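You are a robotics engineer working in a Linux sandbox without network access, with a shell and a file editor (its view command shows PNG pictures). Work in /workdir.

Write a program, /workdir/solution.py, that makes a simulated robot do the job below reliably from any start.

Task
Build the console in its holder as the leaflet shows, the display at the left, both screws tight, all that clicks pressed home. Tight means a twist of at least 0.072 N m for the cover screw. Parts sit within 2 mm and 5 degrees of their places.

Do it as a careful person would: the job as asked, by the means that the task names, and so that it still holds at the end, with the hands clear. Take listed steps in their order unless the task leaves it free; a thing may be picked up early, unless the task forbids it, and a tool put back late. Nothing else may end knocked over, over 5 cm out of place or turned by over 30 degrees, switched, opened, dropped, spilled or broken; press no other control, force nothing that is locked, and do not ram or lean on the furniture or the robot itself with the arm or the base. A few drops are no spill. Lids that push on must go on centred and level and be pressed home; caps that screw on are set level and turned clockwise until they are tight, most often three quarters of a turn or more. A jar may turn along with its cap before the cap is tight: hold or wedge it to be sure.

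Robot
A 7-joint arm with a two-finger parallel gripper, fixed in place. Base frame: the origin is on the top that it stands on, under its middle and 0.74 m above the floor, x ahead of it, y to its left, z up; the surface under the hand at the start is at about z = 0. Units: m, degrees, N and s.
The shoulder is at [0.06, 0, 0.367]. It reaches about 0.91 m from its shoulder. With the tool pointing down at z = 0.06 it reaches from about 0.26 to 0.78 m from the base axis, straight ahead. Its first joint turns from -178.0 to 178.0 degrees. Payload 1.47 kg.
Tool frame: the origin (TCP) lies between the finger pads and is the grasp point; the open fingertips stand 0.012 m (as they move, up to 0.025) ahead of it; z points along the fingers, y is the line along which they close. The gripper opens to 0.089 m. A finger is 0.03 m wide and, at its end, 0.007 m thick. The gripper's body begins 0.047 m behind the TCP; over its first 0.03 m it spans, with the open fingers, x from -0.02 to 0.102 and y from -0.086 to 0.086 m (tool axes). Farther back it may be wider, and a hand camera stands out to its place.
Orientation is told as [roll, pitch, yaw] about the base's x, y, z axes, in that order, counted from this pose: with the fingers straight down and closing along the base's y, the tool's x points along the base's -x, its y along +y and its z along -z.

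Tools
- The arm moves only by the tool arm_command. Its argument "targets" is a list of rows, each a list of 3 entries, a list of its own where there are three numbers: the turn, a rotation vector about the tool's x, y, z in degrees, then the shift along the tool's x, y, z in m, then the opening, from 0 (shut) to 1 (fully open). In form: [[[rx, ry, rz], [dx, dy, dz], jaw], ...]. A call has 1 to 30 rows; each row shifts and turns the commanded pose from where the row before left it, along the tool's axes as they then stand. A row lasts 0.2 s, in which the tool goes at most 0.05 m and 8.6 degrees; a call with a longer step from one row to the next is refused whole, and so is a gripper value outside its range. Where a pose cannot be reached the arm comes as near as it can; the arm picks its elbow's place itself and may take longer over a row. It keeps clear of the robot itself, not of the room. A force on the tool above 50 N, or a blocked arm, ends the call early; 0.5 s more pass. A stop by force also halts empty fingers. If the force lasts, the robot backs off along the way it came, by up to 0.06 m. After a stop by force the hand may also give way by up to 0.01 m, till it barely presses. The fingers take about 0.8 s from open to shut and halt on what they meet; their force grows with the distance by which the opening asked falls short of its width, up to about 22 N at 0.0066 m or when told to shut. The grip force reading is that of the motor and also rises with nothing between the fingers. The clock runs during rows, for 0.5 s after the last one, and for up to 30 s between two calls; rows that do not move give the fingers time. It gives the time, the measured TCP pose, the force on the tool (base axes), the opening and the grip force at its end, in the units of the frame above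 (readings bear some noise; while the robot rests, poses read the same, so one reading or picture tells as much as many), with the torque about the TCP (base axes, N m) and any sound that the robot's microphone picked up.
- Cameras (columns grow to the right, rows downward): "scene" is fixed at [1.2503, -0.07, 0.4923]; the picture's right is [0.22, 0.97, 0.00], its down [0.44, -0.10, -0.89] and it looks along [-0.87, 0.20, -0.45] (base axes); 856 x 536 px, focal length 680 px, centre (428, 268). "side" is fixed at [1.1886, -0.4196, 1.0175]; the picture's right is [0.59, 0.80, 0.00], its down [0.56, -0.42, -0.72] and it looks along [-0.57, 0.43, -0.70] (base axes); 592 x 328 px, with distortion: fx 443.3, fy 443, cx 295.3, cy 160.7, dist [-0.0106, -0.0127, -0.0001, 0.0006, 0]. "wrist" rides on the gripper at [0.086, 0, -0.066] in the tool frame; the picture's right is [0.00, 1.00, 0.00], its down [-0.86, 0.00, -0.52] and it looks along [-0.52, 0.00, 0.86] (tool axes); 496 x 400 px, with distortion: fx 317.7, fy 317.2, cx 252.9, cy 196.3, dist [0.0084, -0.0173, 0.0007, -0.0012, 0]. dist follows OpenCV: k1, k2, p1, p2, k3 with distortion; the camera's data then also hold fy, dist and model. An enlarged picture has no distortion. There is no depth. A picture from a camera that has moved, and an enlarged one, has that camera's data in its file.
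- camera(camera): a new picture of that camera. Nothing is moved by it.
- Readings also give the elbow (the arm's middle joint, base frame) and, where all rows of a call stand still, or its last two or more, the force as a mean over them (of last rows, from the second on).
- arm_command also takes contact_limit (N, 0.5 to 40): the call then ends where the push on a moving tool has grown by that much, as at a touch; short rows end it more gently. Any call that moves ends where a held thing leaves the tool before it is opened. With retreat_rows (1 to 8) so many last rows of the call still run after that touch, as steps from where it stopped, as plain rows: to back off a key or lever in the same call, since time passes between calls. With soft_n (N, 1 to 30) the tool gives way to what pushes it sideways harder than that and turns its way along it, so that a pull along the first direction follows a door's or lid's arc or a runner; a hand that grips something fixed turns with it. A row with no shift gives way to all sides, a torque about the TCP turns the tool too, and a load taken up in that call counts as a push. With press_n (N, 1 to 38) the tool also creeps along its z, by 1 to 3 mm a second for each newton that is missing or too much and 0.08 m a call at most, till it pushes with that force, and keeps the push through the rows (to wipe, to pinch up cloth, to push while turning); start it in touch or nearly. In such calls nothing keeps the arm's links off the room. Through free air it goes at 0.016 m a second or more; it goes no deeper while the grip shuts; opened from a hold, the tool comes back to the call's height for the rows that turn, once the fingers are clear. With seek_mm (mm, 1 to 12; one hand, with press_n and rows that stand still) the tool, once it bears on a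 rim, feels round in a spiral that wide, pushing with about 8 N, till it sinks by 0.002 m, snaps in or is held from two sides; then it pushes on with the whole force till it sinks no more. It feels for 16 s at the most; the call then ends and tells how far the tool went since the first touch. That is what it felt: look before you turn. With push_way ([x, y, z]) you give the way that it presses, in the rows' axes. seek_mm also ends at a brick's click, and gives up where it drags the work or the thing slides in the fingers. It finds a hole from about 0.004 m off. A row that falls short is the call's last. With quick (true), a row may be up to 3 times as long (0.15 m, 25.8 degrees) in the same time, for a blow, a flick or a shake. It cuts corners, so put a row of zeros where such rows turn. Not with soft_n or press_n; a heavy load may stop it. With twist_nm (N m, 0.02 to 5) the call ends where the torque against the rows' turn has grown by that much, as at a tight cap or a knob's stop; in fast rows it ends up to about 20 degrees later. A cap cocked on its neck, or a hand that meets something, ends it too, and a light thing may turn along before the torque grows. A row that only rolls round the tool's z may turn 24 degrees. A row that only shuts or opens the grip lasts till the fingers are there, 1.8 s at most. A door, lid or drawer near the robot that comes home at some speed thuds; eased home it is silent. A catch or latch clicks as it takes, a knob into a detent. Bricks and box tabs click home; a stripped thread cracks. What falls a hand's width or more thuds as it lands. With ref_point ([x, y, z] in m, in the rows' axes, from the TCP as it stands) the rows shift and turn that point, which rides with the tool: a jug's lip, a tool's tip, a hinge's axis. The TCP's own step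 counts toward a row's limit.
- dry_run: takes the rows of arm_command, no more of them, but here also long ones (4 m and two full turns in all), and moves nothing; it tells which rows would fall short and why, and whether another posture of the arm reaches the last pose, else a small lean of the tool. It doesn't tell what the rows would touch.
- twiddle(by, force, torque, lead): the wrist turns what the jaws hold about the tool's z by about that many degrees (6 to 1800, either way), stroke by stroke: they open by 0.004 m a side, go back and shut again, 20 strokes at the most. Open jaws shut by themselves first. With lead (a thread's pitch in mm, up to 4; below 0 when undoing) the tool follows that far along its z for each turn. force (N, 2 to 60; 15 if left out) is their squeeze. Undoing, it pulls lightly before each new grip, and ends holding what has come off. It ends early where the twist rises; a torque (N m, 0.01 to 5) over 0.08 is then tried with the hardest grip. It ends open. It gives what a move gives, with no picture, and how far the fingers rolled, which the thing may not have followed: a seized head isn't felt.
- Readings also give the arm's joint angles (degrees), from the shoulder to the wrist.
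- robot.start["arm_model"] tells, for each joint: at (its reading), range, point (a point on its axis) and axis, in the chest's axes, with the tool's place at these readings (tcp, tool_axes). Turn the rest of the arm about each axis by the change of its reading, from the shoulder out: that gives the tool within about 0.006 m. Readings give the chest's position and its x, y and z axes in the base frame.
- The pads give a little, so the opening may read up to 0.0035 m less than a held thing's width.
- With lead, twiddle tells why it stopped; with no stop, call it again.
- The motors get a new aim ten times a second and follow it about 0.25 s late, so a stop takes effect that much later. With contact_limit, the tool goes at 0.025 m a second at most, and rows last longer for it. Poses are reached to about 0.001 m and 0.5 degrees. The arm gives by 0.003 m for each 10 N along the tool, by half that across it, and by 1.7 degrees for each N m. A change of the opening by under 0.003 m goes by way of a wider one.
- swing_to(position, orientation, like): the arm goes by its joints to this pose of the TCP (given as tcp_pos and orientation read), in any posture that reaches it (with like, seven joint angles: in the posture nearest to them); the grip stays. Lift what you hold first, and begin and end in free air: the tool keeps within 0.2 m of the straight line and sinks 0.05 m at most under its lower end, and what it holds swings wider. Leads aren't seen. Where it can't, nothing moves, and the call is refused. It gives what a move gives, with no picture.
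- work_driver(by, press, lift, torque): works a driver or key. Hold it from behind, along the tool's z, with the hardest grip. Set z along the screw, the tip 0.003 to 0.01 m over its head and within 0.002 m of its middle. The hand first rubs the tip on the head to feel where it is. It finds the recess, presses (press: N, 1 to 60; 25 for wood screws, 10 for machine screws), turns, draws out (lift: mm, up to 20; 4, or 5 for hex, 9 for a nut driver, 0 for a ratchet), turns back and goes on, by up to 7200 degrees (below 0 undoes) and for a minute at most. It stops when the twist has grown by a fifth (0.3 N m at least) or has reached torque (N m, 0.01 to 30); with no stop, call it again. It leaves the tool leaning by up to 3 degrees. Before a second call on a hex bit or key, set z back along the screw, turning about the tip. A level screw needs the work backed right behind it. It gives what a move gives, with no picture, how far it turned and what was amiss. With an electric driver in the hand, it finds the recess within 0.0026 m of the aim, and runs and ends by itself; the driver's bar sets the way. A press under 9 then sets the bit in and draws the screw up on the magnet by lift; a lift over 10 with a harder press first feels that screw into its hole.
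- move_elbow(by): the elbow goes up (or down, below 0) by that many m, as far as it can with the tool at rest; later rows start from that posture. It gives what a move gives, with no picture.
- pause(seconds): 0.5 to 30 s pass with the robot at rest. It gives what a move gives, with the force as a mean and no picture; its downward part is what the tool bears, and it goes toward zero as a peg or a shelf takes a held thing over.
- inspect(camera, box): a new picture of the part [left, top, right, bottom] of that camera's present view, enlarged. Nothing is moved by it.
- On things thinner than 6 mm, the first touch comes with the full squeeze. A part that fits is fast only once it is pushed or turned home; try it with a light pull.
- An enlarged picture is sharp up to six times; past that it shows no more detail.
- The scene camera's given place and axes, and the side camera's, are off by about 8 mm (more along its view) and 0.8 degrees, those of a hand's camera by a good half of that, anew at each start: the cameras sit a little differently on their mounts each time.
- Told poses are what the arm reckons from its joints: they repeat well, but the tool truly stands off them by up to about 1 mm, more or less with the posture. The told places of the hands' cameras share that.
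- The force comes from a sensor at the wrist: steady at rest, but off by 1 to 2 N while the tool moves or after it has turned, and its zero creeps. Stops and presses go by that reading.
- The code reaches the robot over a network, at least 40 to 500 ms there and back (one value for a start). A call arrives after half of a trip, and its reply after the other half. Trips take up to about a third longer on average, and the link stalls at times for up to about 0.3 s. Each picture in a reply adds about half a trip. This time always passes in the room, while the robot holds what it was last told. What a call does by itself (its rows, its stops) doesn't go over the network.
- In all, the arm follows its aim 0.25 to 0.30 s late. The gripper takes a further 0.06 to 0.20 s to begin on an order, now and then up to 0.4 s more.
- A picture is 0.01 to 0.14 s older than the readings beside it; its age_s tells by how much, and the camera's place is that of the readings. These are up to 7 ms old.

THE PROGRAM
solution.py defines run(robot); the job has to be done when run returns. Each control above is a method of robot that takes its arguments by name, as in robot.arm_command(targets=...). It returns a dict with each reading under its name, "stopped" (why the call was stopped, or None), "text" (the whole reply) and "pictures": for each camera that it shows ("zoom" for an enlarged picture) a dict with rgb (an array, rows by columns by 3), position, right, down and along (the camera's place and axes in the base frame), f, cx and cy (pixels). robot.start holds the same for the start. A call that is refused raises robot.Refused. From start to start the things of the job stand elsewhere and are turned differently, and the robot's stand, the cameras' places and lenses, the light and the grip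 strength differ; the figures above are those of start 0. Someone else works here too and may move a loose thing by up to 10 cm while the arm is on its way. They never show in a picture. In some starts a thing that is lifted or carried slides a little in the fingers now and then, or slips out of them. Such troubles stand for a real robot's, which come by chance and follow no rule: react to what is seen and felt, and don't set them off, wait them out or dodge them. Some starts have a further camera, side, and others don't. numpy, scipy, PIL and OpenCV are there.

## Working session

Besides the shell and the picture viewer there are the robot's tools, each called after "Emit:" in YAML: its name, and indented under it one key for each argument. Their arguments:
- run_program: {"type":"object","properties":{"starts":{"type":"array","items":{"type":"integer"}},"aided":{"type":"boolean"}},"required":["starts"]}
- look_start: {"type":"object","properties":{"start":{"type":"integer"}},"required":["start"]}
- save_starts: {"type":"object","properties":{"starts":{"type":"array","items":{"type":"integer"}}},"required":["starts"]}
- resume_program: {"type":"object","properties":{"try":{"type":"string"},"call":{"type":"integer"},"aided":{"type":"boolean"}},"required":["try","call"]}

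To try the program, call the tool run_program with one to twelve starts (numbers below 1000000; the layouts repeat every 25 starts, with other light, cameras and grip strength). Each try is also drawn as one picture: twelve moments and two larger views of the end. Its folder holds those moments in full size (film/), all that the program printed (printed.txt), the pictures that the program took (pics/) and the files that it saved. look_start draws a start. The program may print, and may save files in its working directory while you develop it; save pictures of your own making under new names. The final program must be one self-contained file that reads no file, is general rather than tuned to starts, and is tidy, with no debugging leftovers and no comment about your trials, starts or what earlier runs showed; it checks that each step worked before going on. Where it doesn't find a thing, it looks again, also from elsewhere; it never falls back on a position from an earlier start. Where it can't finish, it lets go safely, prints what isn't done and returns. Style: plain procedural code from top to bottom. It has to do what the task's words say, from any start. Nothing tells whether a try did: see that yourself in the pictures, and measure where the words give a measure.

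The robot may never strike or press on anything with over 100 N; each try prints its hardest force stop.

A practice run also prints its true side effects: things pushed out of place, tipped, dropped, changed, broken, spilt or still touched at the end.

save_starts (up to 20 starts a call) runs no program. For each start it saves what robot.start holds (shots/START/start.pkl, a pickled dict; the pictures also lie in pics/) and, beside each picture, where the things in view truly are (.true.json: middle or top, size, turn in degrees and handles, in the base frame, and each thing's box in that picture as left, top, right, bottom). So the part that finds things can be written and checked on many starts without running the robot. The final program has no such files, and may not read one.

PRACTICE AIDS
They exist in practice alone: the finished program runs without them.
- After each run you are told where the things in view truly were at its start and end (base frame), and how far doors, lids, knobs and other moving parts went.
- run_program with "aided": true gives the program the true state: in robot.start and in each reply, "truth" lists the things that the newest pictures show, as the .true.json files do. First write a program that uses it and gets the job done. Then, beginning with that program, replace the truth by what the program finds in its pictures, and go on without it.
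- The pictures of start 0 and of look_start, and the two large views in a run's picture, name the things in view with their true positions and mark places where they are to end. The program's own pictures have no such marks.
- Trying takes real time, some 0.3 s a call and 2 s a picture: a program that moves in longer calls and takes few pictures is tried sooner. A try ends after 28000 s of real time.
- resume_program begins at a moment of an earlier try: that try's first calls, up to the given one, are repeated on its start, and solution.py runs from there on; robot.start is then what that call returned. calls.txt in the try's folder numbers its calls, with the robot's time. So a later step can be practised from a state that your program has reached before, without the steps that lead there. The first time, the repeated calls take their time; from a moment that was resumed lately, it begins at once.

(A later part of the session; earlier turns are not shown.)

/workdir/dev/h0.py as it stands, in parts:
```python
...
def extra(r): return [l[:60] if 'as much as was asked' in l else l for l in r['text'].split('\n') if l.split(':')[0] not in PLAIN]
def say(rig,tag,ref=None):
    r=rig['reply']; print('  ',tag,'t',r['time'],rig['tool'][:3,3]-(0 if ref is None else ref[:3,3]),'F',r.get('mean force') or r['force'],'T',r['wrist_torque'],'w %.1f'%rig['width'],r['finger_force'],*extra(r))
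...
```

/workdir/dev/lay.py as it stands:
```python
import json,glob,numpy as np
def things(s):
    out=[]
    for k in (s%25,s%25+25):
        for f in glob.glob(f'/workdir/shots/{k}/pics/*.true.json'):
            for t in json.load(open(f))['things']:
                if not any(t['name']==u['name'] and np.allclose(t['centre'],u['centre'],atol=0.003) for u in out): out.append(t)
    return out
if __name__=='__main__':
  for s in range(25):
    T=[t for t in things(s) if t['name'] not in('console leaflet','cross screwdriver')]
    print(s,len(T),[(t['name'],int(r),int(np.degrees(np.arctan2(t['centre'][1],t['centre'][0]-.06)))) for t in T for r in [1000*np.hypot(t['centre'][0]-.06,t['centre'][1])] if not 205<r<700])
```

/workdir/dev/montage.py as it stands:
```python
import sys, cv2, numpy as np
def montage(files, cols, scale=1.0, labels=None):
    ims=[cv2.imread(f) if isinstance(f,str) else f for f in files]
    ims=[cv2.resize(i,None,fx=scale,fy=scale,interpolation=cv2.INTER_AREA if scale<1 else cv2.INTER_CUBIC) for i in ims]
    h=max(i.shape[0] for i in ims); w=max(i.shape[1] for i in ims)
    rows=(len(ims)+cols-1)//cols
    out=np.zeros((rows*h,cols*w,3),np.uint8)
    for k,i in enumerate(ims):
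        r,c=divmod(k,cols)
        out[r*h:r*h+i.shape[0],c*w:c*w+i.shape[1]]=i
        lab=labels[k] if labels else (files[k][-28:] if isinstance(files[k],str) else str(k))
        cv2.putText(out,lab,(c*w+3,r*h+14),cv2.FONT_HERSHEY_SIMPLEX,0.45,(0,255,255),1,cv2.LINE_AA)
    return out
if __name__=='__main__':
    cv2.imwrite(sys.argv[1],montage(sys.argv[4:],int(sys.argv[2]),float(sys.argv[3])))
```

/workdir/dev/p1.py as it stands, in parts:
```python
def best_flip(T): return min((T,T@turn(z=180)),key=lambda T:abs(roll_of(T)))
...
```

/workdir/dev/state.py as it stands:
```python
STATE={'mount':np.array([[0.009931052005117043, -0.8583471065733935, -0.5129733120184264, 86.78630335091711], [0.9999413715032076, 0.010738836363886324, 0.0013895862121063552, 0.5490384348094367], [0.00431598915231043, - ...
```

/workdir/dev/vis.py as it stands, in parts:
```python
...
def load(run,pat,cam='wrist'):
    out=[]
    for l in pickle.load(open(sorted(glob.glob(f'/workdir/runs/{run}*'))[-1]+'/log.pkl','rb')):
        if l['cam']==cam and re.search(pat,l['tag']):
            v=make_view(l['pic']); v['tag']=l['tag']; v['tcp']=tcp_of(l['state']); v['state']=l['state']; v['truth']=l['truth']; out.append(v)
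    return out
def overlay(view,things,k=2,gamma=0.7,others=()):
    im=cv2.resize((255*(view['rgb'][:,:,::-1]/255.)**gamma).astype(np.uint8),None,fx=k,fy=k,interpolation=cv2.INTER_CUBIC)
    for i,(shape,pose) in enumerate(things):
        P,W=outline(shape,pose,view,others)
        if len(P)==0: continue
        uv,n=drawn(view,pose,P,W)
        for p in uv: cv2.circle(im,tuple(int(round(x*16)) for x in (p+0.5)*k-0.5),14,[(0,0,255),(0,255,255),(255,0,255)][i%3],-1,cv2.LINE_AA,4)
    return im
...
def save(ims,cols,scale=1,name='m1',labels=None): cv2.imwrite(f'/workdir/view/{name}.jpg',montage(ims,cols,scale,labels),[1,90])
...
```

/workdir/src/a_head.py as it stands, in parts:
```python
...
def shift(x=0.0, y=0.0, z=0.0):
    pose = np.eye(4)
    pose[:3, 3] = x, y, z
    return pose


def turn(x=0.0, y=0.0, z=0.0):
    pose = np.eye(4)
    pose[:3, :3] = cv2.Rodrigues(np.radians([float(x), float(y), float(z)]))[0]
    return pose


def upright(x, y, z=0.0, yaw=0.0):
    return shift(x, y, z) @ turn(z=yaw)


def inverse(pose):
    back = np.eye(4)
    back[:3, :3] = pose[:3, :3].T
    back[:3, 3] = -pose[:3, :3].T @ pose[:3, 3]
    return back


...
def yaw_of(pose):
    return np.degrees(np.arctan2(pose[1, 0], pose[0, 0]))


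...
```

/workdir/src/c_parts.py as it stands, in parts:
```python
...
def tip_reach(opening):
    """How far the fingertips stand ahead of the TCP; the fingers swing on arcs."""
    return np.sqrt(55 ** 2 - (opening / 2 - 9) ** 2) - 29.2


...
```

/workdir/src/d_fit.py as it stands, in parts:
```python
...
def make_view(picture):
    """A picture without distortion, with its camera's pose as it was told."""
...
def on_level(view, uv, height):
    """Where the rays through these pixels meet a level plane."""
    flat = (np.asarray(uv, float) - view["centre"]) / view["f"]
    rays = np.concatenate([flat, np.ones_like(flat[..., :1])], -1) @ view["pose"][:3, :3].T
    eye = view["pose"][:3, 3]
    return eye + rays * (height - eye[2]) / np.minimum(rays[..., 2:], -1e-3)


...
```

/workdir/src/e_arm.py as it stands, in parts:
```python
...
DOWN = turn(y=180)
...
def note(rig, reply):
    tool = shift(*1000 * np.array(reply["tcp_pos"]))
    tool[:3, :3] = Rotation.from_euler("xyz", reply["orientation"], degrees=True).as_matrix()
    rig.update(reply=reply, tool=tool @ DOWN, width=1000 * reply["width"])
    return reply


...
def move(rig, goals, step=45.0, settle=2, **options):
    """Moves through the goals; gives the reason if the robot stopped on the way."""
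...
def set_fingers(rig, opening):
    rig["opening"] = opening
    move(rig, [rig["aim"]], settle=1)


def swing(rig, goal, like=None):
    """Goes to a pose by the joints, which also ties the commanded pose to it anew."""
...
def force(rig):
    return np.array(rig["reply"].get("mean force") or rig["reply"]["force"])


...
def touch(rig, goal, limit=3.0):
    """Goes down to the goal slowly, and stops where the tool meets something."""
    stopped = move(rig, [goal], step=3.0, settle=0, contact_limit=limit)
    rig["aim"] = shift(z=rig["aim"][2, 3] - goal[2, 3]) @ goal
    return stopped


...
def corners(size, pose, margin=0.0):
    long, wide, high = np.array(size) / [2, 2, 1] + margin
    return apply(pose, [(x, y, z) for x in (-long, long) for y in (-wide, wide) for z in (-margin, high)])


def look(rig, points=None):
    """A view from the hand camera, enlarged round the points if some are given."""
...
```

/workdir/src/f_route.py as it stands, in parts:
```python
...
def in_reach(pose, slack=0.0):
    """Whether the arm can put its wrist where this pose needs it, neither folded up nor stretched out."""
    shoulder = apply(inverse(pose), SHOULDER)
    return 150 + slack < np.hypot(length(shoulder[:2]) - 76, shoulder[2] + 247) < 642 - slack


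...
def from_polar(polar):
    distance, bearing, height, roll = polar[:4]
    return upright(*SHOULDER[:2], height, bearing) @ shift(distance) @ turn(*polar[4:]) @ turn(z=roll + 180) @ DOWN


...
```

View /workdir/view/m1.jpg

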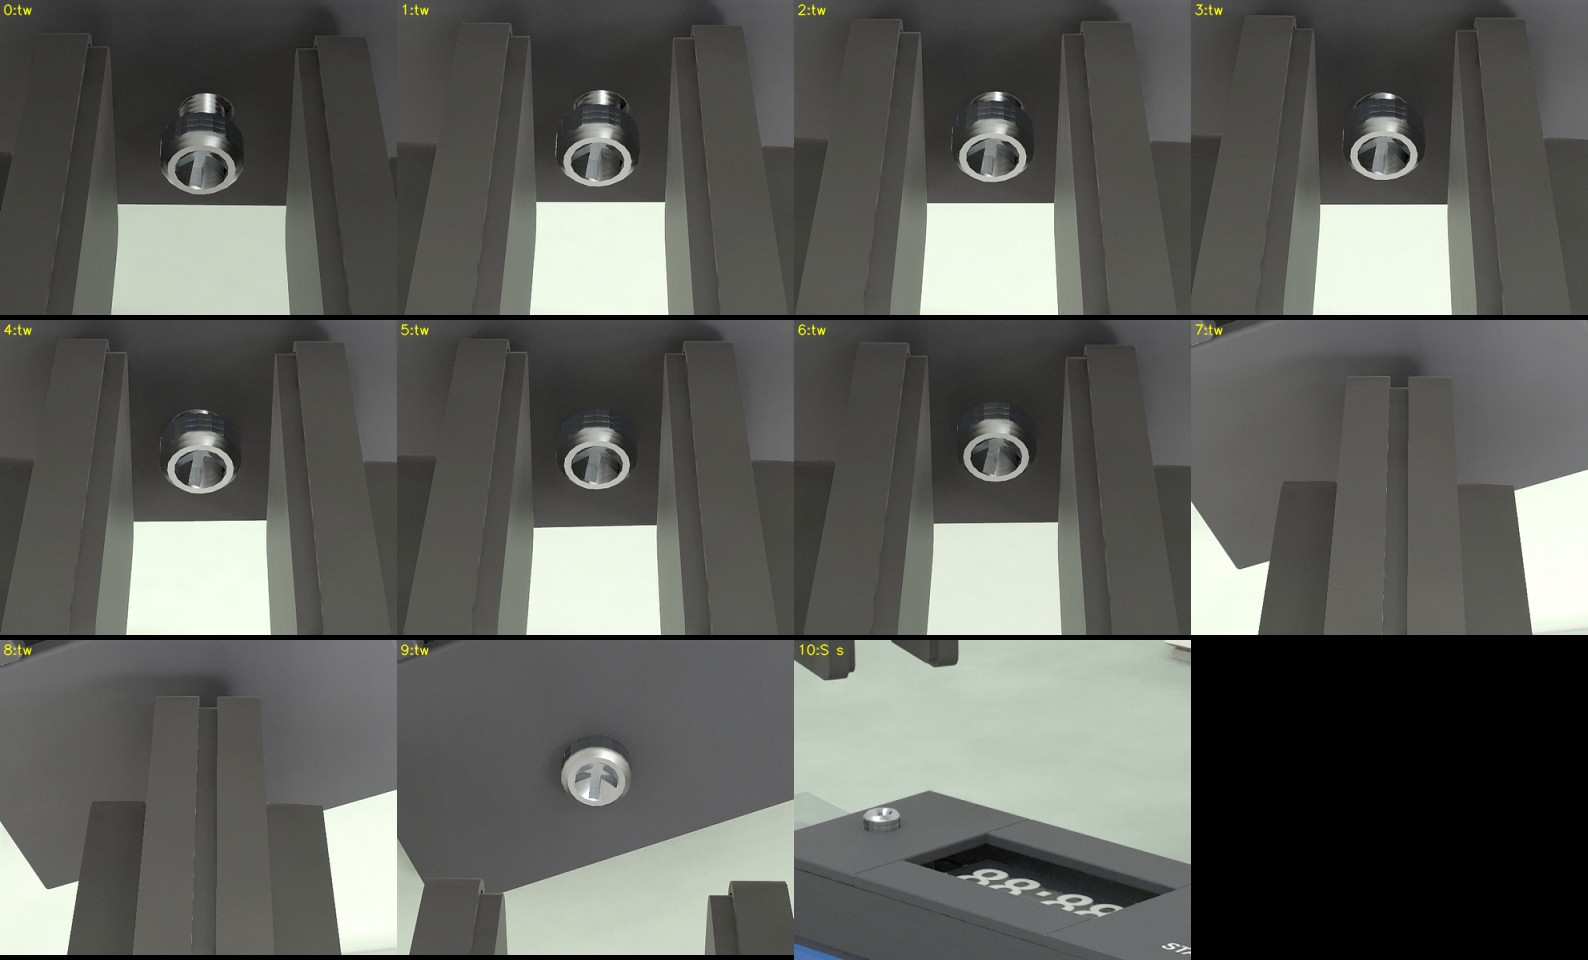

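```bash
cd /workdir && tail -28 runs/012_start12/calls.txt; cat > dev/p2.py <<'E'

def job(rig):
    rig.update(STATE)
    name='left screw'; P=rig['built'][name]; C=rig['built']['cover']
    P[2,3]=C[2,3]+20
    G=best_flip(P@shift(0,0,tip_reach(9))@DOWN)
    rig['opening']=16; move(rig,[shift(z=10)@rig['aim']]); swing(rig,shift(z=8)@G@turn(z=-45)); move(rig,[rig['aim']]); say(rig,'above',G)
    touch(rig,shift(z=-3)@G@turn(z=-45),2); say(rig,'touch',G); z=rig['tool'][2,3]; G[2,3]=z+0.6
    swing(rig,G@turn(z=-45)); say(rig,'at',G)
    TAG[0]='tw'
    for i in range(5):
        look(rig,corners((9,9,6),P,8))
        set_fingers(rig,0); say(rig,'shut',G)
        for a in range(-30,46,15):
            move(rig,[G@turn(z=a)],settle=2); r=rig['reply']; print('   ',a,'%.1f'%yaw_of(inverse(G)@rig['tool']),rig['tool'][:3,3]-G[:3,3],force(rig),r['wrist_torque'],rig['width'],*extra(r))
        set_fingers(rig,16); move(rig,[G@turn(z=-45)])
    look(rig,corners((9,9,6),P,8))
E
python dev/mk.py 12 p1 state p2 >/dev/null
```

```text
283 353.6 s inspect
284 353.8 s inspect
285 354.0 s camera
286 354.2 s camera
287 356.9 s arm_command
288 357.8 s swing_to
289 359.5 s arm_command
290 361.6 s arm_command
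291 361.7 s inspect
292 389.1 s twiddle
293 389.2 s inspect
294 416.8 s twiddle
295 417.0 s inspect
296 444.6 s twiddle
297 444.8 s inspect
298 473.3 s twiddle
299 473.4 s inspect
300 501.1 s twiddle
301 501.2 s inspect
302 529.4 s twiddle
303 529.5 s inspect
304 544.6 s twiddle
305 544.7 s inspect
306 545.8 s twiddle
307 546.0 s inspect
308 547.3 s arm_command
309 547.4 s inspect
310 547.6 s inspect
```

Emit:
resume_program:
  try: "012_start12"
  call: 301

```text
start 12: the program ran to its end; ended at 585 s after 58 calls; force stops 0; side effects: none; picture: runs/013_start12/film.png
truly, at the start (base frame, m): console shell middle [0.265, 0.412, 0.013], turned 1.0 degrees; display board middle [0.313, 0.076, 0.008], turned -65.0 degrees; key board middle [-0.031, 0.256, 0.017], turned -104.0 degrees; console cover middle [0.586, 0.377, 0.013], turned 3.0 degrees; green button middle [0.668, 0.206, 0.011], turned -65.0 degrees; yellow button middle [0.477, 0.085, 0.011], turned -32.0 degrees; red button middle [0.494, 0.173, 0.011], turned -150.0 degrees; cover screw middle [0.525, 0.137, 0.009], turned 84.0 degrees; cover screw middle [0.616, 0.148, 0.009], turned -4.0 degrees; beeper middle [0.12, 0.35, 0.008], turned 32.0 degrees; display window middle [0.199, 0.277, 0.005], turned -102.0 degrees; speed knob middle [0.442, 0.127, 0.008], turned -131.0 degrees; safety tag middle [0.61, 0.215, 0.012], turned -148.0 degrees; console leaflet middle [0.349, 0.61, 0.133], turned 1.0 degrees
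truly, at the end (base frame, m): console shell middle [0.42, 0.25, 0.021], turned 0.0 degrees; display board middle [0.351, 0.249, 0.023], turned 0.0 degrees; key board middle [0.455, 0.249, 0.032], turned 0.0 degrees; console cover middle [0.42, 0.25, 0.03], turned 0.0 degrees; green button middle [0.419, 0.249, 0.033], turned -90.0 degrees; yellow button middle [0.411, 0.085, 0.011], turned -65.0 degrees; red button middle [0.461, 0.249, 0.033], turned -165.0 degrees; cover screw middle [0.296, 0.25, 0.032], turned 61.0 degrees; cover screw middle [0.544, 0.25, 0.037], turned -15.0 degrees; display window middle [0.199, 0.277, 0.005], turned -102.0 degrees; speed knob middle [0.442, 0.127, 0.008], turned -131.0 degrees; safety tag middle [0.61, 0.215, 0.012], turned -148.0 degrees; console leaflet middle [0.349, 0.61, 0.133], turned 1.0 degrees
, -0.01, -0.01] 8.8
    0 -0.0 [ 0.6   0.33 -0.1 ] [0.1  0.15 0.19] [-0.02, -0.01, -0.01] 8.8
    15 15.1 [ 0.6   0.23 -0.1 ] [-0.16  0.36  0.13] [-0.01, 0.0, -0.01] 8.8
    30 30.0 [ 0.6   0.33 -0.1 ] [-0.13  0.31  0.2 ] [-0.02, 0.0, -0.01] 8.8
    45 44.9 [ 0.5   0.33 -0.2 ] [-0.04 -0.04  0.21] [0.0, -0.03, -0.01] 8.8
   shut t 525.5 [ 0.4  -0.17 -0.5 ] F [0.06, -0.09, 0.04] T [0.02, 0.0, 0.0] w 8.8 28.1
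    -30 -30.1 [ 0.4  -0.07 -0.5 ] [0.06 0.26 0.1 ] [0.0, -0.02, -0.01] 8.8
    -15 -15.0 [ 0.4  -0.17 -0.5 ] [ 0.23 -0.05  0.24] [-0.01, -0.01, -0.01] 8.8
    0 -0.1 [ 0.4   0.03 -0.5 ] [ 0.03  0.12 -0.01] [0.01, -0.02, -0.01] 8.8
    15 15.1 [ 0.1  -0.07 -0.6 ] [-0.08  0.19  0.13] [0.01, -0.02, -0.01] 8.8
    30 30.0 [ 0.2   0.03 -0.6 ] [0.07 0.07 0.19] [0.01, 0.01, -0.01] 8.8
    45 45.1 [ 0.1   0.13 -0.6 ] [-0.39  0.23  0.05] [0.01, 0.01, -0.01] 8.8
   shut t 541.0 [-0.4   0.23  0.2 ] F [0.07, -0.03, 0.11] T [0.0, -0.02, 0.0] w 8.8 27.6
    -30 -30.0 [-0.4   0.33  0.1 ] [-0.15  0.22  0.07] [-0.01, 0.0, -0.01] 8.8
    -15 -15.0 [-0.3   0.23  0.1 ] [ 0.05 -0.09  0.02] [-0.03, 0.02, -0.02] 8.8
    0 -0.1 [-0.3   0.43  0.1 ] [0.08 0.08 0.08] [-0.01, 0.0, -0.01] 8.8
    15 15.1 [-0.2   0.43  0.1 ] [-0.2   0.39  0.18] [-0.03, 0.0, -0.01] 8.8
    30 30.2 [-0.2   0.63  0.  ] [-0.1   0.15  0.21] [-0.01, -0.01, -0.01] 8.8
    45 45.3 [ 0.3   0.53 -0.2 ] [-0.35  0.28  0.04] [0.0, -0.04, -0.01] 8.8
   shut t 556.3 [ 0.   -0.67 -0.1 ] F [-0.04, 0.03, -0.05] T [0.0, 0.01, -0.01] w 8.8 27.8
    -30 -30.1 [-0.1  -0.57 -0.1 ] [0.   0.27 0.05] [-0.01, -0.02, -0.01] 8.8
    -15 -14.9 [-0.1  -0.57 -0.1 ] [-0.08  0.49  0.06] [-0.03, 0.03, -0.02] 8.8
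    0 0.2 [-0.1  -0.37 -0.2 ] [0.13 0.43 0.15] [-0.03, -0.01, -0.01] 8.8
    15 14.9 [-0.1  -0.17 -0.2 ] [-0.16  0.69  0.16] [-0.03, 0.01, -0.01] 8.8
    30 29.9 [-0.1   0.23 -0.2 ] [0.11 0.42 0.25] [0.01, 0.01, -0.02] 8.8
    45 45.1 [ 0.    0.33 -0.2 ] [0.04 0.32 0.08] [0.0, -0.02, 0.0] 8.8
   shut t 571.7 [ 0.1   0.13 -0.1 ] F [0.64, -0.06, -0.04] T [-0.01, -0.03, 0.01] w 8.8 27.8
    -30 -30.2 [ 0.    0.03 -0.1 ] [1.62 0.96 0.05] [-0.01, -0.03, 0.02] 8.8
    -15 -14.8 [-0.4  -0.17 -0.1 ] [-0.19  0.55  0.38] [-0.03, 0.01, -0.02] 8.8
    0 -0.2 [-0.4  -0.07 -0.1 ] [0.18 0.44 0.09] [0.02, 0.01, 0.0] 8.8
    15 15.2 [-0.4   0.13 -0.2 ] [-0.06  0.76  0.17] [0.02, 0.03, 0.0] 8.8
    30 29.9 [-0.5   0.43 -0.2 ] [-0.94  1.86  0.  ] [0.06, 0.03, 0.02] 8.8
    45 45.1 [ 0.2   0.23 -0.2 ] [-0.11  0.72  0.17] [-0.02, 0.01, -0.02] 8.8
```

```bash
cd /workdir && cat runs/013_start12/printed.txt; python dev/v2.py 013 . 3 0.8
```

```text
   above t 506.3 [0.   0.03 7.9 ] F [-0.29, 0.07, 0.12] T [0.0, -0.04, 0.0] w 15.5 0.1
   touch t 507.9 [0.3  0.33 1.  ] F [-0.2, 0.0, 0.4] T [0.02, -0.02, 0.01] w 15.5 0.0 stopped in row 4: the force on the tool changed by as much a
   at t 508.7 [ 0.3   0.23 -0.6 ] F [0.0, 0.0, 0.2] T [0.03, 0.0, 0.01] w 15.5 0.2
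   shut t 510.4 [0.6  0.23 0.  ] F [0.2, -0.15, 1.03] T [-0.03, 0.0, 0.0] w 8.8 28.5
    -30 -30.1 [0.6  0.23 0.  ] [0.39 0.14 0.23] [-0.01, 0.0, -0.01] 8.8
    -15 -14.9 [ 0.6   0.13 -0.1 ] [-0.27  0.34  0.25] [-0.01, -0.01, -0.01] 8.8
    0 -0.0 [ 0.6   0.33 -0.1 ] [0.1  0.15 0.19] [-0.02, -0.01, -0.01] 8.8
    15 15.1 [ 0.6   0.23 -0.1 ] [-0.16  0.36  0.13] [-0.01, 0.0, -0.01] 8.8
    30 30.0 [ 0.6   0.33 -0.1 ] [-0.13  0.31  0.2 ] [-0.02, 0.0, -0.01] 8.8
    45 44.9 [ 0.5   0.33 -0.2 ] [-0.04 -0.04  0.21] [0.0, -0.03, -0.01] 8.8
   shut t 525.5 [ 0.4  -0.17 -0.5 ] F [0.06, -0.09, 0.04] T [0.02, 0.0, 0.0] w 8.8 28.1
    -30 -30.1 [ 0.4  -0.07 -0.5 ] [0.06 0.26 0.1 ] [0.0, -0.02, -0.01] 8.8
    -15 -15.0 [ 0.4  -0.17 -0.5 ] [ 0.23 -0.05  0.24] [-0.01, -0.01, -0.01] 8.8
    0 -0.1 [ 0.4   0.03 -0.5 ] [ 0.03  0.12 -0.01] [0.01, -0.02, -0.01] 8.8
    15 15.1 [ 0.1  -0.07 -0.6 ] [-0.08  0.19  0.13] [0.01, -0.02, -0.01] 8.8
    30 30.0 [ 0.2   0.03 -0.6 ] [0.07 0.07 0.19] [0.01, 0.01, -0.01] 8.8
    45 45.1 [ 0.1   0.13 -0.6 ] [-0.39  0.23  0.05] [0.01, 0.01, -0.01] 8.8
   shut t 541.0 [-0.4   0.23  0.2 ] F [0.07, -0.03, 0.11] T [0.0, -0.02, 0.0] w 8.8 27.6
    -30 -30.0 [-0.4   0.33  0.1 ] [-0.15  0.22  0.07] [-0.01, 0.0, -0.01] 8.8
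    -15 -15.0 [-0.3   0.23  0.1 ] [ 0.05 -0.09  0.02] [-0.03, 0.02, -0.02] 8.8
    0 -0.1 [-0.3   0.43  0.1 ] [0.08 0.08 0.08] [-0.01, 0.0, -0.01] 8.8
    15 15.1 [-0.2   0.43  0.1 ] [-0.2   0.39  0.18] [-0.03, 0.0, -0.01] 8.8
    30 30.2 [-0.2   0.63  0.  ] [-0.1   0.15  0.21] [-0.01, -0.01, -0.01] 8.8
    45 45.3 [ 0.3   0.53 -0.2 ] [-0.35  0.28  0.04] [0.0, -0.04, -0.01] 8.8
   shut t 556.3 [ 0.   -0.67 -0.1 ] F [-0.04, 0.03, -0.05] T [0.0, 0.01, -0.01] w 8.8 27.8
    -30 -30.1 [-0.1  -0.57 -0.1 ] [0.   0.27 0.05] [-0.01, -0.02, -0.01] 8.8
    -15 -14.9 [-0.1  -0.57 -0.1 ] [-0.08  0.49  0.06] [-0.03, 0.03, -0.02] 8.8
    0 0.2 [-0.1  -0.37 -0.2 ] [0.13 0.43 0.15] [-0.03, -0.01, -0.01] 8.8
    15 14.9 [-0.1  -0.17 -0.2 ] [-0.16  0.69  0.16] [-0.03, 0.01, -0.01] 8.8
    30 29.9 [-0.1   0.23 -0.2 ] [0.11 0.42 0.25] [0.01, 0.01, -0.02] 8.8
    45 45.1 [ 0.    0.33 -0.2 ] [0.04 0.32 0.08] [0.0, -0.02, 0.0] 8.8
   shut t 571.7 [ 0.1   0.13 -0.1 ] F [0.64, -0.06, -0.04] T [-0.01, -0.03, 0.01] w 8.8 27.8
    -30 -30.2 [ 0.    0.03 -0.1 ] [1.62 0.96 0.05] [-0.01, -0.03, 0.02] 8.8
    -15 -14.8 [-0.4  -0.17 -0.1 ] [-0.19  0.55  0.38] [-0.03, 0.01, -0.02] 8.8
    0 -0.2 [-0.4  -0.07 -0.1 ] [0.18 0.44 0.09] [0.02, 0.01, 0.0] 8.8
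    15 15.2 [-0.4   0.13 -0.2 ] [-0.06  0.76  0.17] [0.02, 0.03, 0.0] 8.8
    30 29.9 [-0.5   0.43 -0.2 ] [-0.94  1.86  0.  ] [0.06, 0.03, 0.02] 8.8
    45 45.1 [ 0.2   0.23 -0.2 ] [-0.11  0.72  0.17] [-0.02, 0.01, -0.02] 8.8
6
```

View /workdir/view/m1.jpg

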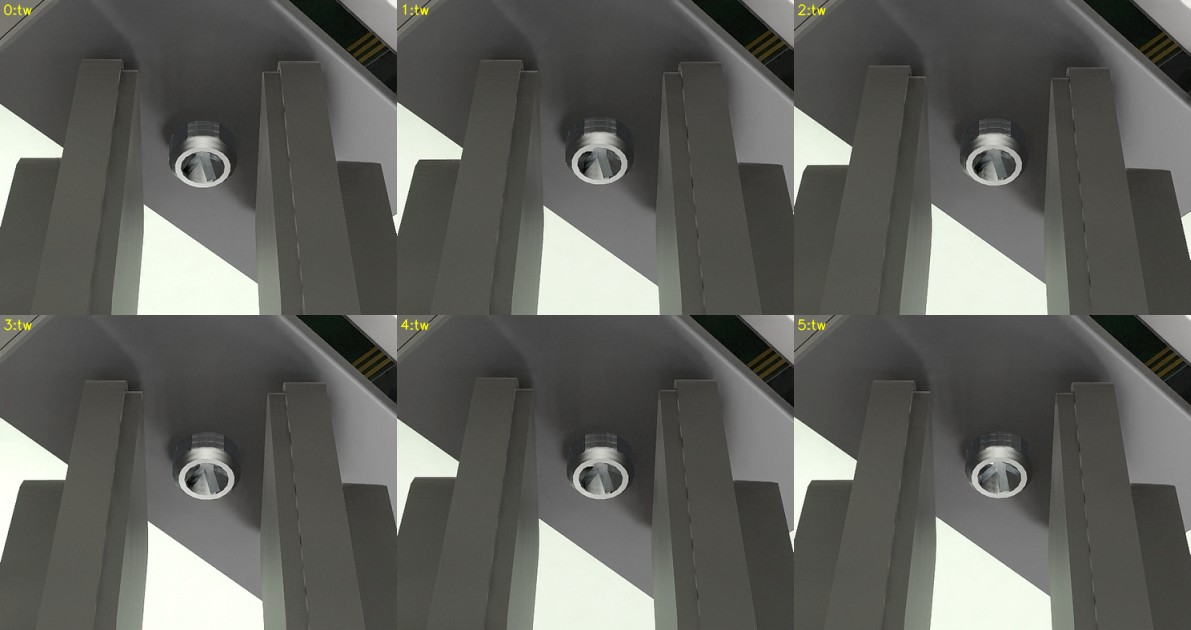

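```bash
cd /workdir && cat > dev/p2.py <<'E'

def job(rig):
    rig.update(STATE)
    name='left screw'; P=rig['built'][name]; C=rig['built']['cover']
    P[2,3]=C[2,3]+20
    G=best_flip(P@shift(0,0,tip_reach(9))@DOWN); G[2,3]+=1.6
    rig['opening']=16; move(rig,[shift(z=10)@rig['aim']]); swing(rig,shift(z=8)@G@turn(z=-45)); move(rig,[G@turn(z=-45)]); say(rig,'at',G)
    TAG[0]='tw'
    for step,tw in((3,.02),(3,.04),(3,.06),(3,.08),(8,.04),(8,.06),(8,.08),(8,.1),(20,.04),(20,.06),(20,.08),(20,.1)):
        set_fingers(rig,0)
        n=min(20,80//step); r=note(rig,rig['robot'].arm_command(targets=[[[0,0,step],[0,0,0],0]]*n,twist_nm=tw)); rig['aim']=rig['tool']
        print('   ',step,tw,'%.1f'%(45+yaw_of(inverse(G)@rig['tool'])),rig['tool'][:3,3]-G[:3,3],force(rig),r['wrist_torque'],rig['width'],r['stopped'])
        set_fingers(rig,16); swing(rig,shift(z=2)@G@turn(z=-45)); move(rig,[G@turn(z=-45)])
    look(rig,corners((9,9,6),P,8))
E
python dev/mk.py 12 p1 state p2 >/dev/null
python - <<'E'
import sys; sys.path.insert(0,'dev')
from lay import *
for s in range(25):
    T=things(s); d=[t for t in T if t['name']=='cross screwdriver']
    if not d: print(s,'none'); continue
    d=d[0]; c=1000*np.array(d['centre']); b=np.degrees(np.arctan2(c[1],c[0]-60))
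    print(s,c,'r %d bearing %d yaw %d rel %d'%(np.hypot(c[0]-60,c[1]),b,d['yaw'],(d['yaw']-b+180)%360-180),'leaflet',[round(t['yaw']) for t in T if 'leaf' in t['name']])
print(d)
E
```

```text
0 none
1 [ 40. 641.  15.] r 641 bearing 91 yaw -94 rel 174 leaflet [90]
2 [708. 452.  15.] r 790 bearing 34 yaw -179 rel 146 leaflet [0]
3 [ 803. -158.   15.] r 759 bearing -12 yaw 137 rel 149 leaflet []
4 [ 191. -135.   15.] r 188 bearing -45 yaw -40 rel 5 leaflet [133]
5 none
6 none
7 none
8 [ 423. -209.   15.] r 418 bearing -29 yaw 46 rel 75 leaflet [-135]
9 [ 813. -142.   15.] r 766 bearing -10 yaw 156 rel 166 leaflet [-42]
10 none
11 [ 246. -242.   15.] r 305 bearing -52 yaw -6 rel 46 leaflet [180]
12 none
13 none
14 [ 281. -259.   15.] r 340 bearing -49 yaw -2 rel 47 leaflet [178]
15 [ 216. -286.   15.] r 325 bearing -61 yaw 2 rel 63 leaflet [179]
16 [ 249. -247.   15.] r 311 bearing -52 yaw -2 rel 50 leaflet []
17 none
18 [ 188. -296.   15.] r 322 bearing -66 yaw 1 rel 67 leaflet [-180]
19 none
20 none
21 none
22 none
23 none
24 none
[]
```

Emit:
resume_program:
  try: "012_start12"
  call: 301

```text
start 12: the program ran to its end; ended at 610 s after 66 calls; force stops 0; side effects: none; picture: runs/014_start12/film.png
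truly, at the start (base frame, m): console shell middle [0.265, 0.412, 0.013], turned 1.0 degrees; display board middle [0.313, 0.076, 0.008], turned -65.0 degrees; key board middle [-0.031, 0.256, 0.017], turned -104.0 degrees; console cover middle [0.586, 0.377, 0.013], turned 3.0 degrees; green button middle [0.668, 0.206, 0.011], turned -65.0 degrees; yellow button middle [0.477, 0.085, 0.011], turned -32.0 degrees; red button middle [0.494, 0.173, 0.011], turned -150.0 degrees; cover screw middle [0.525, 0.137, 0.009], turned 84.0 degrees; cover screw middle [0.616, 0.148, 0.009], turned -4.0 degrees; beeper middle [0.12, 0.35, 0.008], turned 32.0 degrees; display window middle [0.199, 0.277, 0.005], turned -102.0 degrees; speed knob middle [0.442, 0.127, 0.008], turned -131.0 degrees; safety tag middle [0.61, 0.215, 0.012], turned -148.0 degrees; console leaflet middle [0.349, 0.61, 0.133], turned 1.0 degrees
truly, at the end (base frame, m): console shell middle [0.419, 0.25, 0.021], turned 0.0 degrees; display board middle [0.351, 0.25, 0.023], turned 0.0 degrees; key board middle [0.455, 0.251, 0.032], turned 0.0 degrees; console cover middle [0.419, 0.251, 0.03], turned 0.0 degrees; green button middle [0.419, 0.25, 0.033], turned -90.0 degrees; yellow button middle [0.411, 0.085, 0.011], turned -65.0 degrees; red button middle [0.461, 0.251, 0.033], turned -165.0 degrees; cover screw middle [0.295, 0.25, 0.032], turned 65.0 degrees; cover screw middle [0.543, 0.25, 0.037], turned -15.0 degrees; display window middle [0.199, 0.277, 0.005], turned -102.0 degrees; speed knob middle [0.442, 0.127, 0.008], turned -131.0 degrees; safety tag middle [0.61, 0.215, 0.012], turned -148.0 degrees; console leaflet middle [0.349, 0.61, 0.133], turned 1.0 degrees
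   at t 506.2 [-0.5  -0.37 -0.5 ] F [-0.26, 0.09, 0.19] T [-0.03, -0.05, 0.01] w 15.5 0.2
    3 0.02 48.4 [-0.1  -0.27 -0.4 ] [-0.5  0.1 -0.3] [0.01, -0.04, 0.0] 8.8 stopped in row 18: the torque grew by the amount asked; the commanded pose is now the measured one
    3 0.04 60.1 [0.   0.03 0.3 ] [-0.2  0.3  0.1] [-0.03, -0.05, -0.01] 8.8 None
    3 0.06 60.0 [0.   0.03 0.1 ] [-0.1  0.5  0.1] [-0.03, -0.02, -0.01] 8.8 None
    3 0.08 60.0 [ 0.3   0.23 -0.6 ] [0.2 0.4 0. ] [-0.02, -0.02, 0.0] 8.8 None
    8 0.04 80.0 [ 0.1   0.23 -0.1 ] [ 0.2 -0.3  0. ] [0.04, 0.02, -0.02] 8.8 None
    8 0.06 63.9 [ 0.1   0.13 -0.3 ] [ 0.3 -0.5  0.4] [-0.04, -0.02, -0.02] 8.8 stopped in row 10: the torque grew by the amount asked; the commanded pose is now the measured one
    8 0.08 19.8 [0.4  0.53 2.  ] [-0.9 -3.  12.8] [-0.1, 0.06, -0.01] 0.0 stopped in row 4: the torque grew by the amount asked; the commanded pose is now the measured one
    8 0.1 80.2 [1.   1.03 2.1 ] [0.7 0.9 5.2] [0.07, 0.01, 0.02] 0.0 None
    20 0.04 8.0 [ 0.1  -0.37 -0.4 ] [-0.2 -0.5  0. ] [-0.02, -0.05, -0.02] 8.8 stopped in row 2: the torque grew by the amount asked; the commanded pose is now the measured one
    20 0.06 24.4 [ 0.1   0.43 -0.1 ] [-0.4 -0.4  0. ] [0.02, -0.04, -0.01] 8.8 stopped in row 3: the torque grew by the amount asked; the commanded pose is now the measured one
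    20 0.08 18.5 [0.   0.43 0.  ] [0.2 0.1 0. ] [0.0, -0.01, -0.02] 8.8 stopped in row 3: the torque grew by the amount asked; the commanded pose is now the measured one
    20 0.1 78.7 [1.5  0.73 2.1 ] [-0.4 -0.3  1.1] [-0.02, 0.03, 0.0] 0.0 stopped in row 4: the held thing left the tool; the commanded pose is now the measured one
```

```bash
cd /workdir && python - <<'E'
import sys; sys.path.insert(0,'dev')
from lay import *
for s in range(25):
    T=things(s); d=[t for t in T if t['name']=='cross screwdriver']; L=[t for t in T if 'leaf' in t['name']]
    if d and L:
        d=d[0];L=L[0]; a=np.radians(L['yaw']); v=1000*(np.array(d['centre'])-L['centre']); print(s,round(v[0]*np.cos(a)+v[1]*np.sin(a)),round(-v[0]*np.sin(a)+v[1]*np.cos(a)),(d['yaw']-L['yaw'])%360); D=d
print(D)
exec(open('dev/vis.py').read())
V=load('005','driver'); print([v['tag'] for v in V])
if V: save([overlay(v,[],1) for v in V],3,1,labels=[v['tag'] for v in V])
ims=[]
for s in range(25):
    for k in(s,s+25):
        try: p=pickle.load(open(f'shots/{k}/start.pkl','rb'))['pictures']
        except: continue
    ims.append(p['scene']['rgb'][:,:,::-1])
save(ims,5,.46,'m2',labels=[str(i) for i in range(25)])
E
```

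```text
1 114 -159 176.0
2 310 -140 181.0
4 155 -143 187.0
8 226 -135 181.0
9 334 -133 198.0
11 234 -162 174.0
14 195 -148 180.0
15 287 -166 183.0
18 306 -152 181.0
{'name': 'cross screwdriver', 'centre': [0.188, -0.296, 0.015], 'size': [0.204, 0.034, 0.031], 'yaw': 1.0, 'tilt': 0, 'foot_top_z': [0.0, 0.031], 'handles': [[0.131, -0.297, 0.015]]}
[]
```

View /workdir/view/m2.jpg

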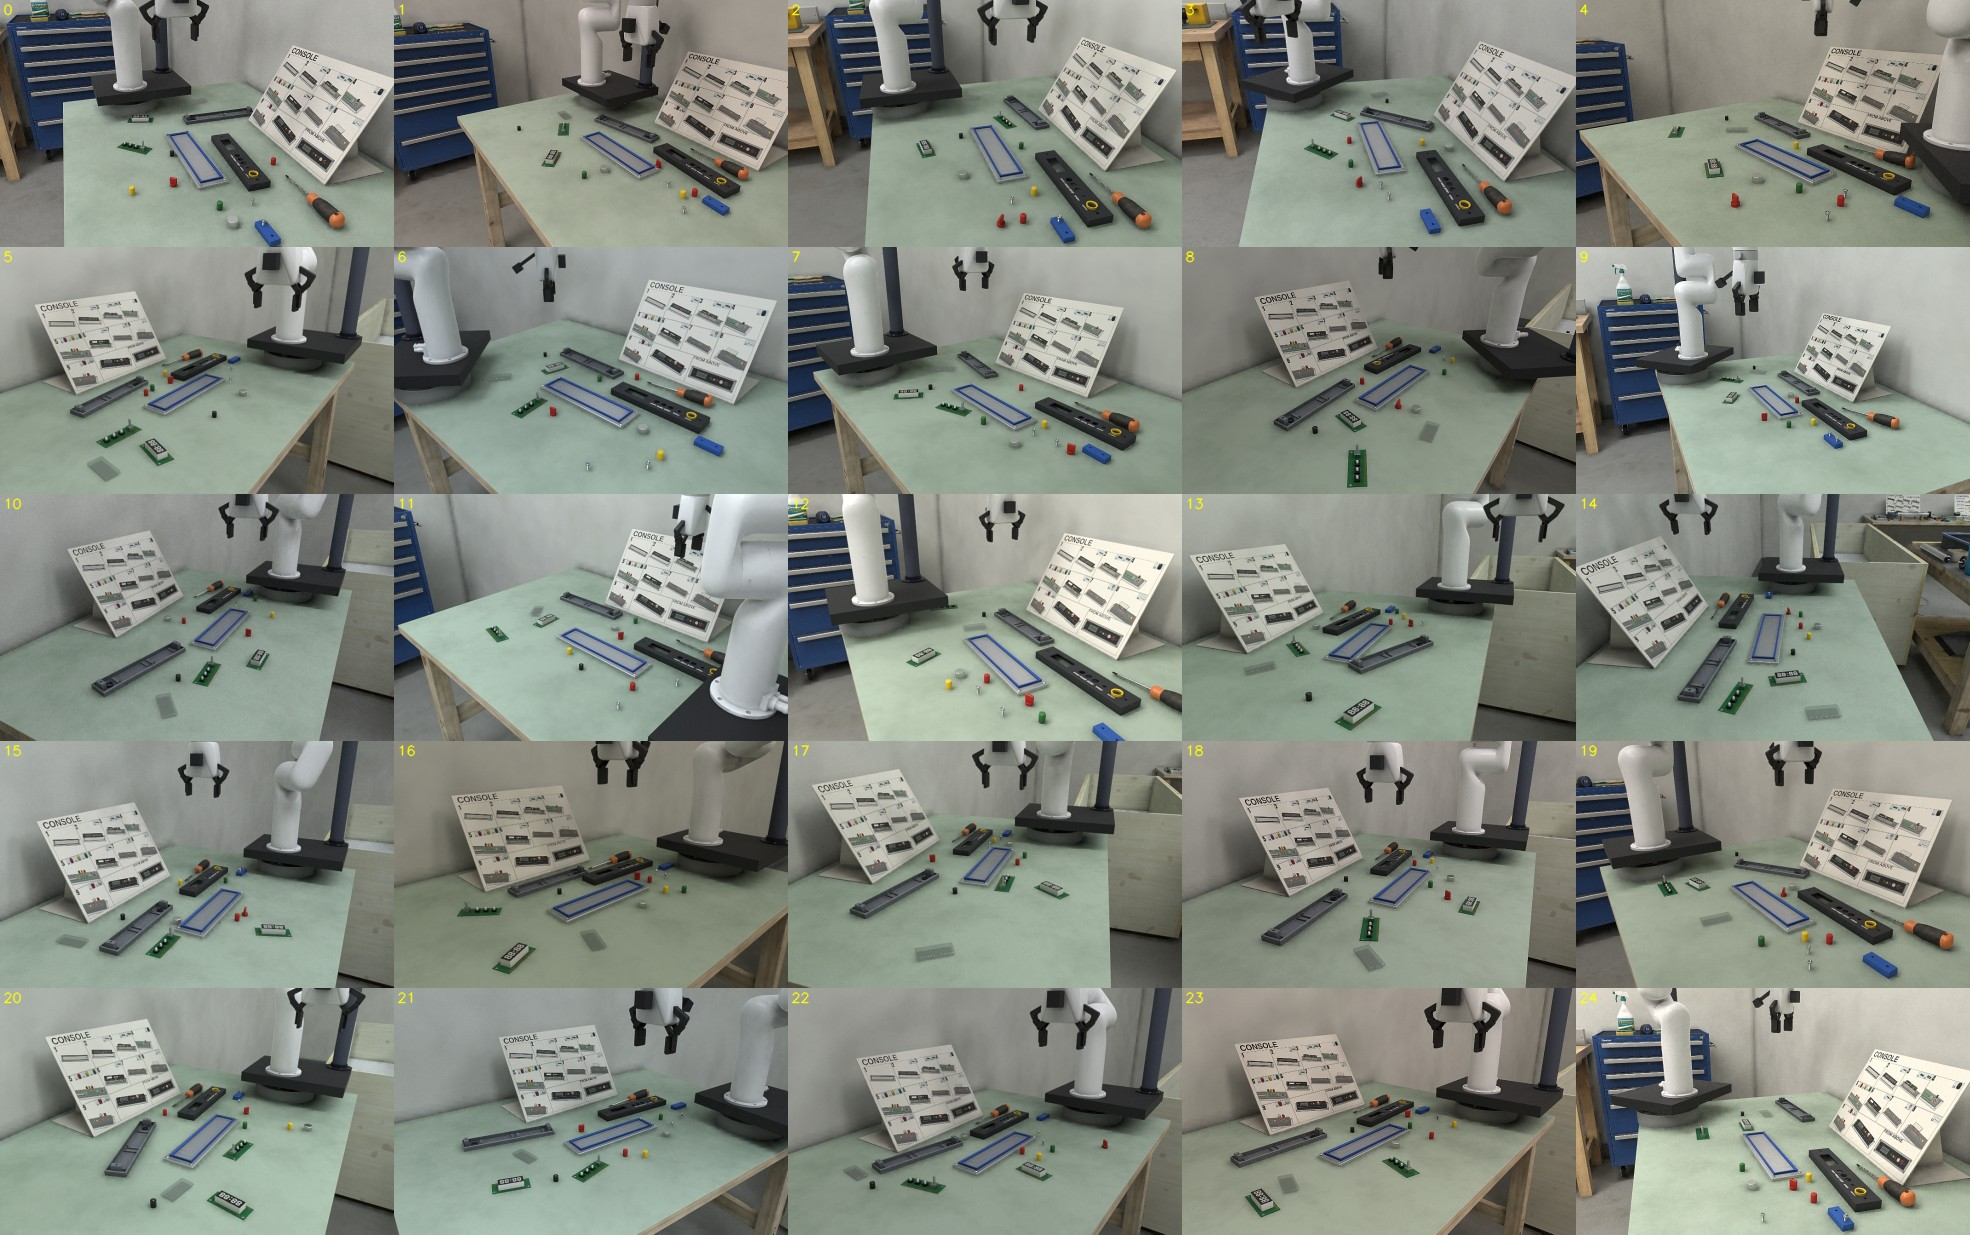

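```bash
cd /workdir && python - <<'E'
exec(open('dev/vis.py').read())
for s in (12,37):
  v=make_view(pickle.load(open(f'shots/{s}/start.pkl','rb'))['pictures']['scene']); c=v['light']
  m=((c[...,0]>1.45*c[...,1])&(c[...,1]>1.35*c[...,2])&(c[...,0]<2.6*c[...,1])&(c[...,0]>90)).astype(np.uint8)
  n,lab,st,ce=cv2.connectedComponentsWithStats(m)
  print([(st[i,4],on_level(v,ce[i],18).round()) for i in range(1,n) if st[i,4]>40 and ce[i][1]>300])
E
cat > dev/p2.py <<'E'

def job(rig):
    rig.update(STATE); TAG[0]='drv'
    D=upright(735,430,0,190)
    for r,b,z,roll,lean in((640,32,200,0,25),(700,31,120,0,25),(660,24,130,60,10),(660,42,130,-60,10),(720,31,90,0,20)):
        G=from_polar([r,b,z,roll,0,-lean]); print(in_reach(G),G[:3,2]); swing(rig,G); move(rig,[G],settle=0); say(rig,'v',G); print(rig['reply']['joint angles'])
        look(rig); look(rig,corners((204,34,31),D,15))
    r=rig['robot'].camera(camera='wrist'); print([t for t in r.get('truth',[]) if 'driver' in t['name']])
E
python dev/mk.py 12 p1 state p2 >/dev/null
```

```text
[(np.int32(371), array([710., 405.,  18.])), (np.int32(411), array([783., 427.,  18.]))]
[(np.int32(555), array([725., 466.,  18.]))]
```

```bash
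cd /workdir && sed -i 's/D=upright(735,430,0,190)/D=upright(705,432,0,195)/; s/D,15/D,25/' dev/p2.py && python dev/mk.py 12 p1 state p2 >/dev/null
```

```text
(no output)
```

Emit:
resume_program:
  try: "011_start12"
  call: 284
  aided: true

```text
start 12: the program ran to its end; ended at 369 s after 23 calls; force stops 0; side effects: none; picture: runs/015_start12/film.png
truly, at the start (base frame, m): console shell middle [0.265, 0.412, 0.013], turned 1.0 degrees; display board middle [0.313, 0.076, 0.008], turned -65.0 degrees; key board middle [-0.031, 0.256, 0.017], turned -104.0 degrees; console cover middle [0.586, 0.377, 0.013], turned 3.0 degrees; green button middle [0.668, 0.206, 0.011], turned -65.0 degrees; yellow button middle [0.477, 0.085, 0.011], turned -32.0 degrees; red button middle [0.494, 0.173, 0.011], turned -150.0 degrees; cover screw middle [0.525, 0.137, 0.009], turned 84.0 degrees; cover screw middle [0.616, 0.148, 0.009], turned -4.0 degrees; beeper middle [0.12, 0.35, 0.008], turned 32.0 degrees; display window middle [0.199, 0.277, 0.005], turned -102.0 degrees; speed knob middle [0.442, 0.127, 0.008], turned -131.0 degrees; safety tag middle [0.61, 0.215, 0.012], turned -148.0 degrees; console leaflet middle [0.349, 0.61, 0.133], turned 1.0 degrees
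truly, at the end (base frame, m): console shell middle [0.419, 0.25, 0.021], turned 0.0 degrees; display board middle [0.351, 0.249, 0.023], turned 0.0 degrees; key board middle [0.455, 0.249, 0.032], turned 0.0 degrees; console cover middle [0.419, 0.249, 0.03], turned 0.0 degrees; green button middle [0.419, 0.249, 0.033], turned -90.0 degrees; yellow button middle [0.411, 0.085, 0.011], turned -65.0 degrees; red button middle [0.461, 0.249, 0.033], turned -165.0 degrees; cover screw middle [0.295, 0.25, 0.037], turned 75.0 degrees; cover screw middle [0.543, 0.25, 0.037], turned -15.0 degrees; display window middle [0.199, 0.277, 0.005], turned -102.0 degrees; speed knob middle [0.442, 0.127, 0.008], turned -131.0 degrees; safety tag middle [0.61, 0.215, 0.012], turned -148.0 degrees; cross screwdriver middle [0.702, 0.472, 0.015], turned -173.0 degrees; console leaflet middle [0.349, 0.61, 0.133], turned 1.0 degrees
True [ 0.36  0.22 -0.91]
   v t 356.5 [-0.15  0.15  0.2 ] F [0.08, -0.09, -0.06] T [0.01, 0.01, 0.0] w 88.8 0.1
[20.8, 28.7, 11.1, 110.7, -14.8, 16.4, 10.9]
True [ 0.36  0.22 -0.91]
   v t 358.9 [ 0.38 -0.23  0.1 ] F [0.02, -0.08, -0.18] T [0.01, 0.01, 0.01] w 88.8 0.1
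[30.6, 47.1, 0.4, 93.8, -1.1, 14.0, 0.9]
True [ 0.16  0.07 -0.98]
   v t 362.0 [-0.24 -0.05  0.  ] F [-0.13, -0.05, 0.11] T [0.03, -0.03, 0.01] w 88.8 0.0
[-1.5, 49.9, 32.5, 87.9, -35.8, 42.2, -39.3]
True [ 0.13  0.12 -0.98]
   v t 365.7 [-0.28 -0.03 -0.3 ] F [-0.02, 0.11, -0.12] T [0.0, 0.02, 0.01] w 88.8 0.1
[67.6, 49.8, -32.5, 88.1, 36.1, 41.9, 39.2]
True [ 0.29  0.18 -0.94]
   v t 368.7 [0.24 0.27 0.  ] F [-0.11, 0.07, -0.1] T [-0.03, 0.0, -0.02] w 88.8 0.1
[30.1, 55.6, 1.1, 80.5, -2.1, 24.0, 1.5]
[{'name': 'cross screwdriver', 'centre': [0.702, 0.472, 0.015], 'size': [0.204, 0.034, 0.031], 'yaw': -173.0, 'tilt': 0, 'foot_top_z': [0.0, 0.031], 'handles': [[0.758, 0.479, 0.015]]}]
```

```bash
cd /workdir && python dev/v2.py 015 . 4 1
```

```text
10
```

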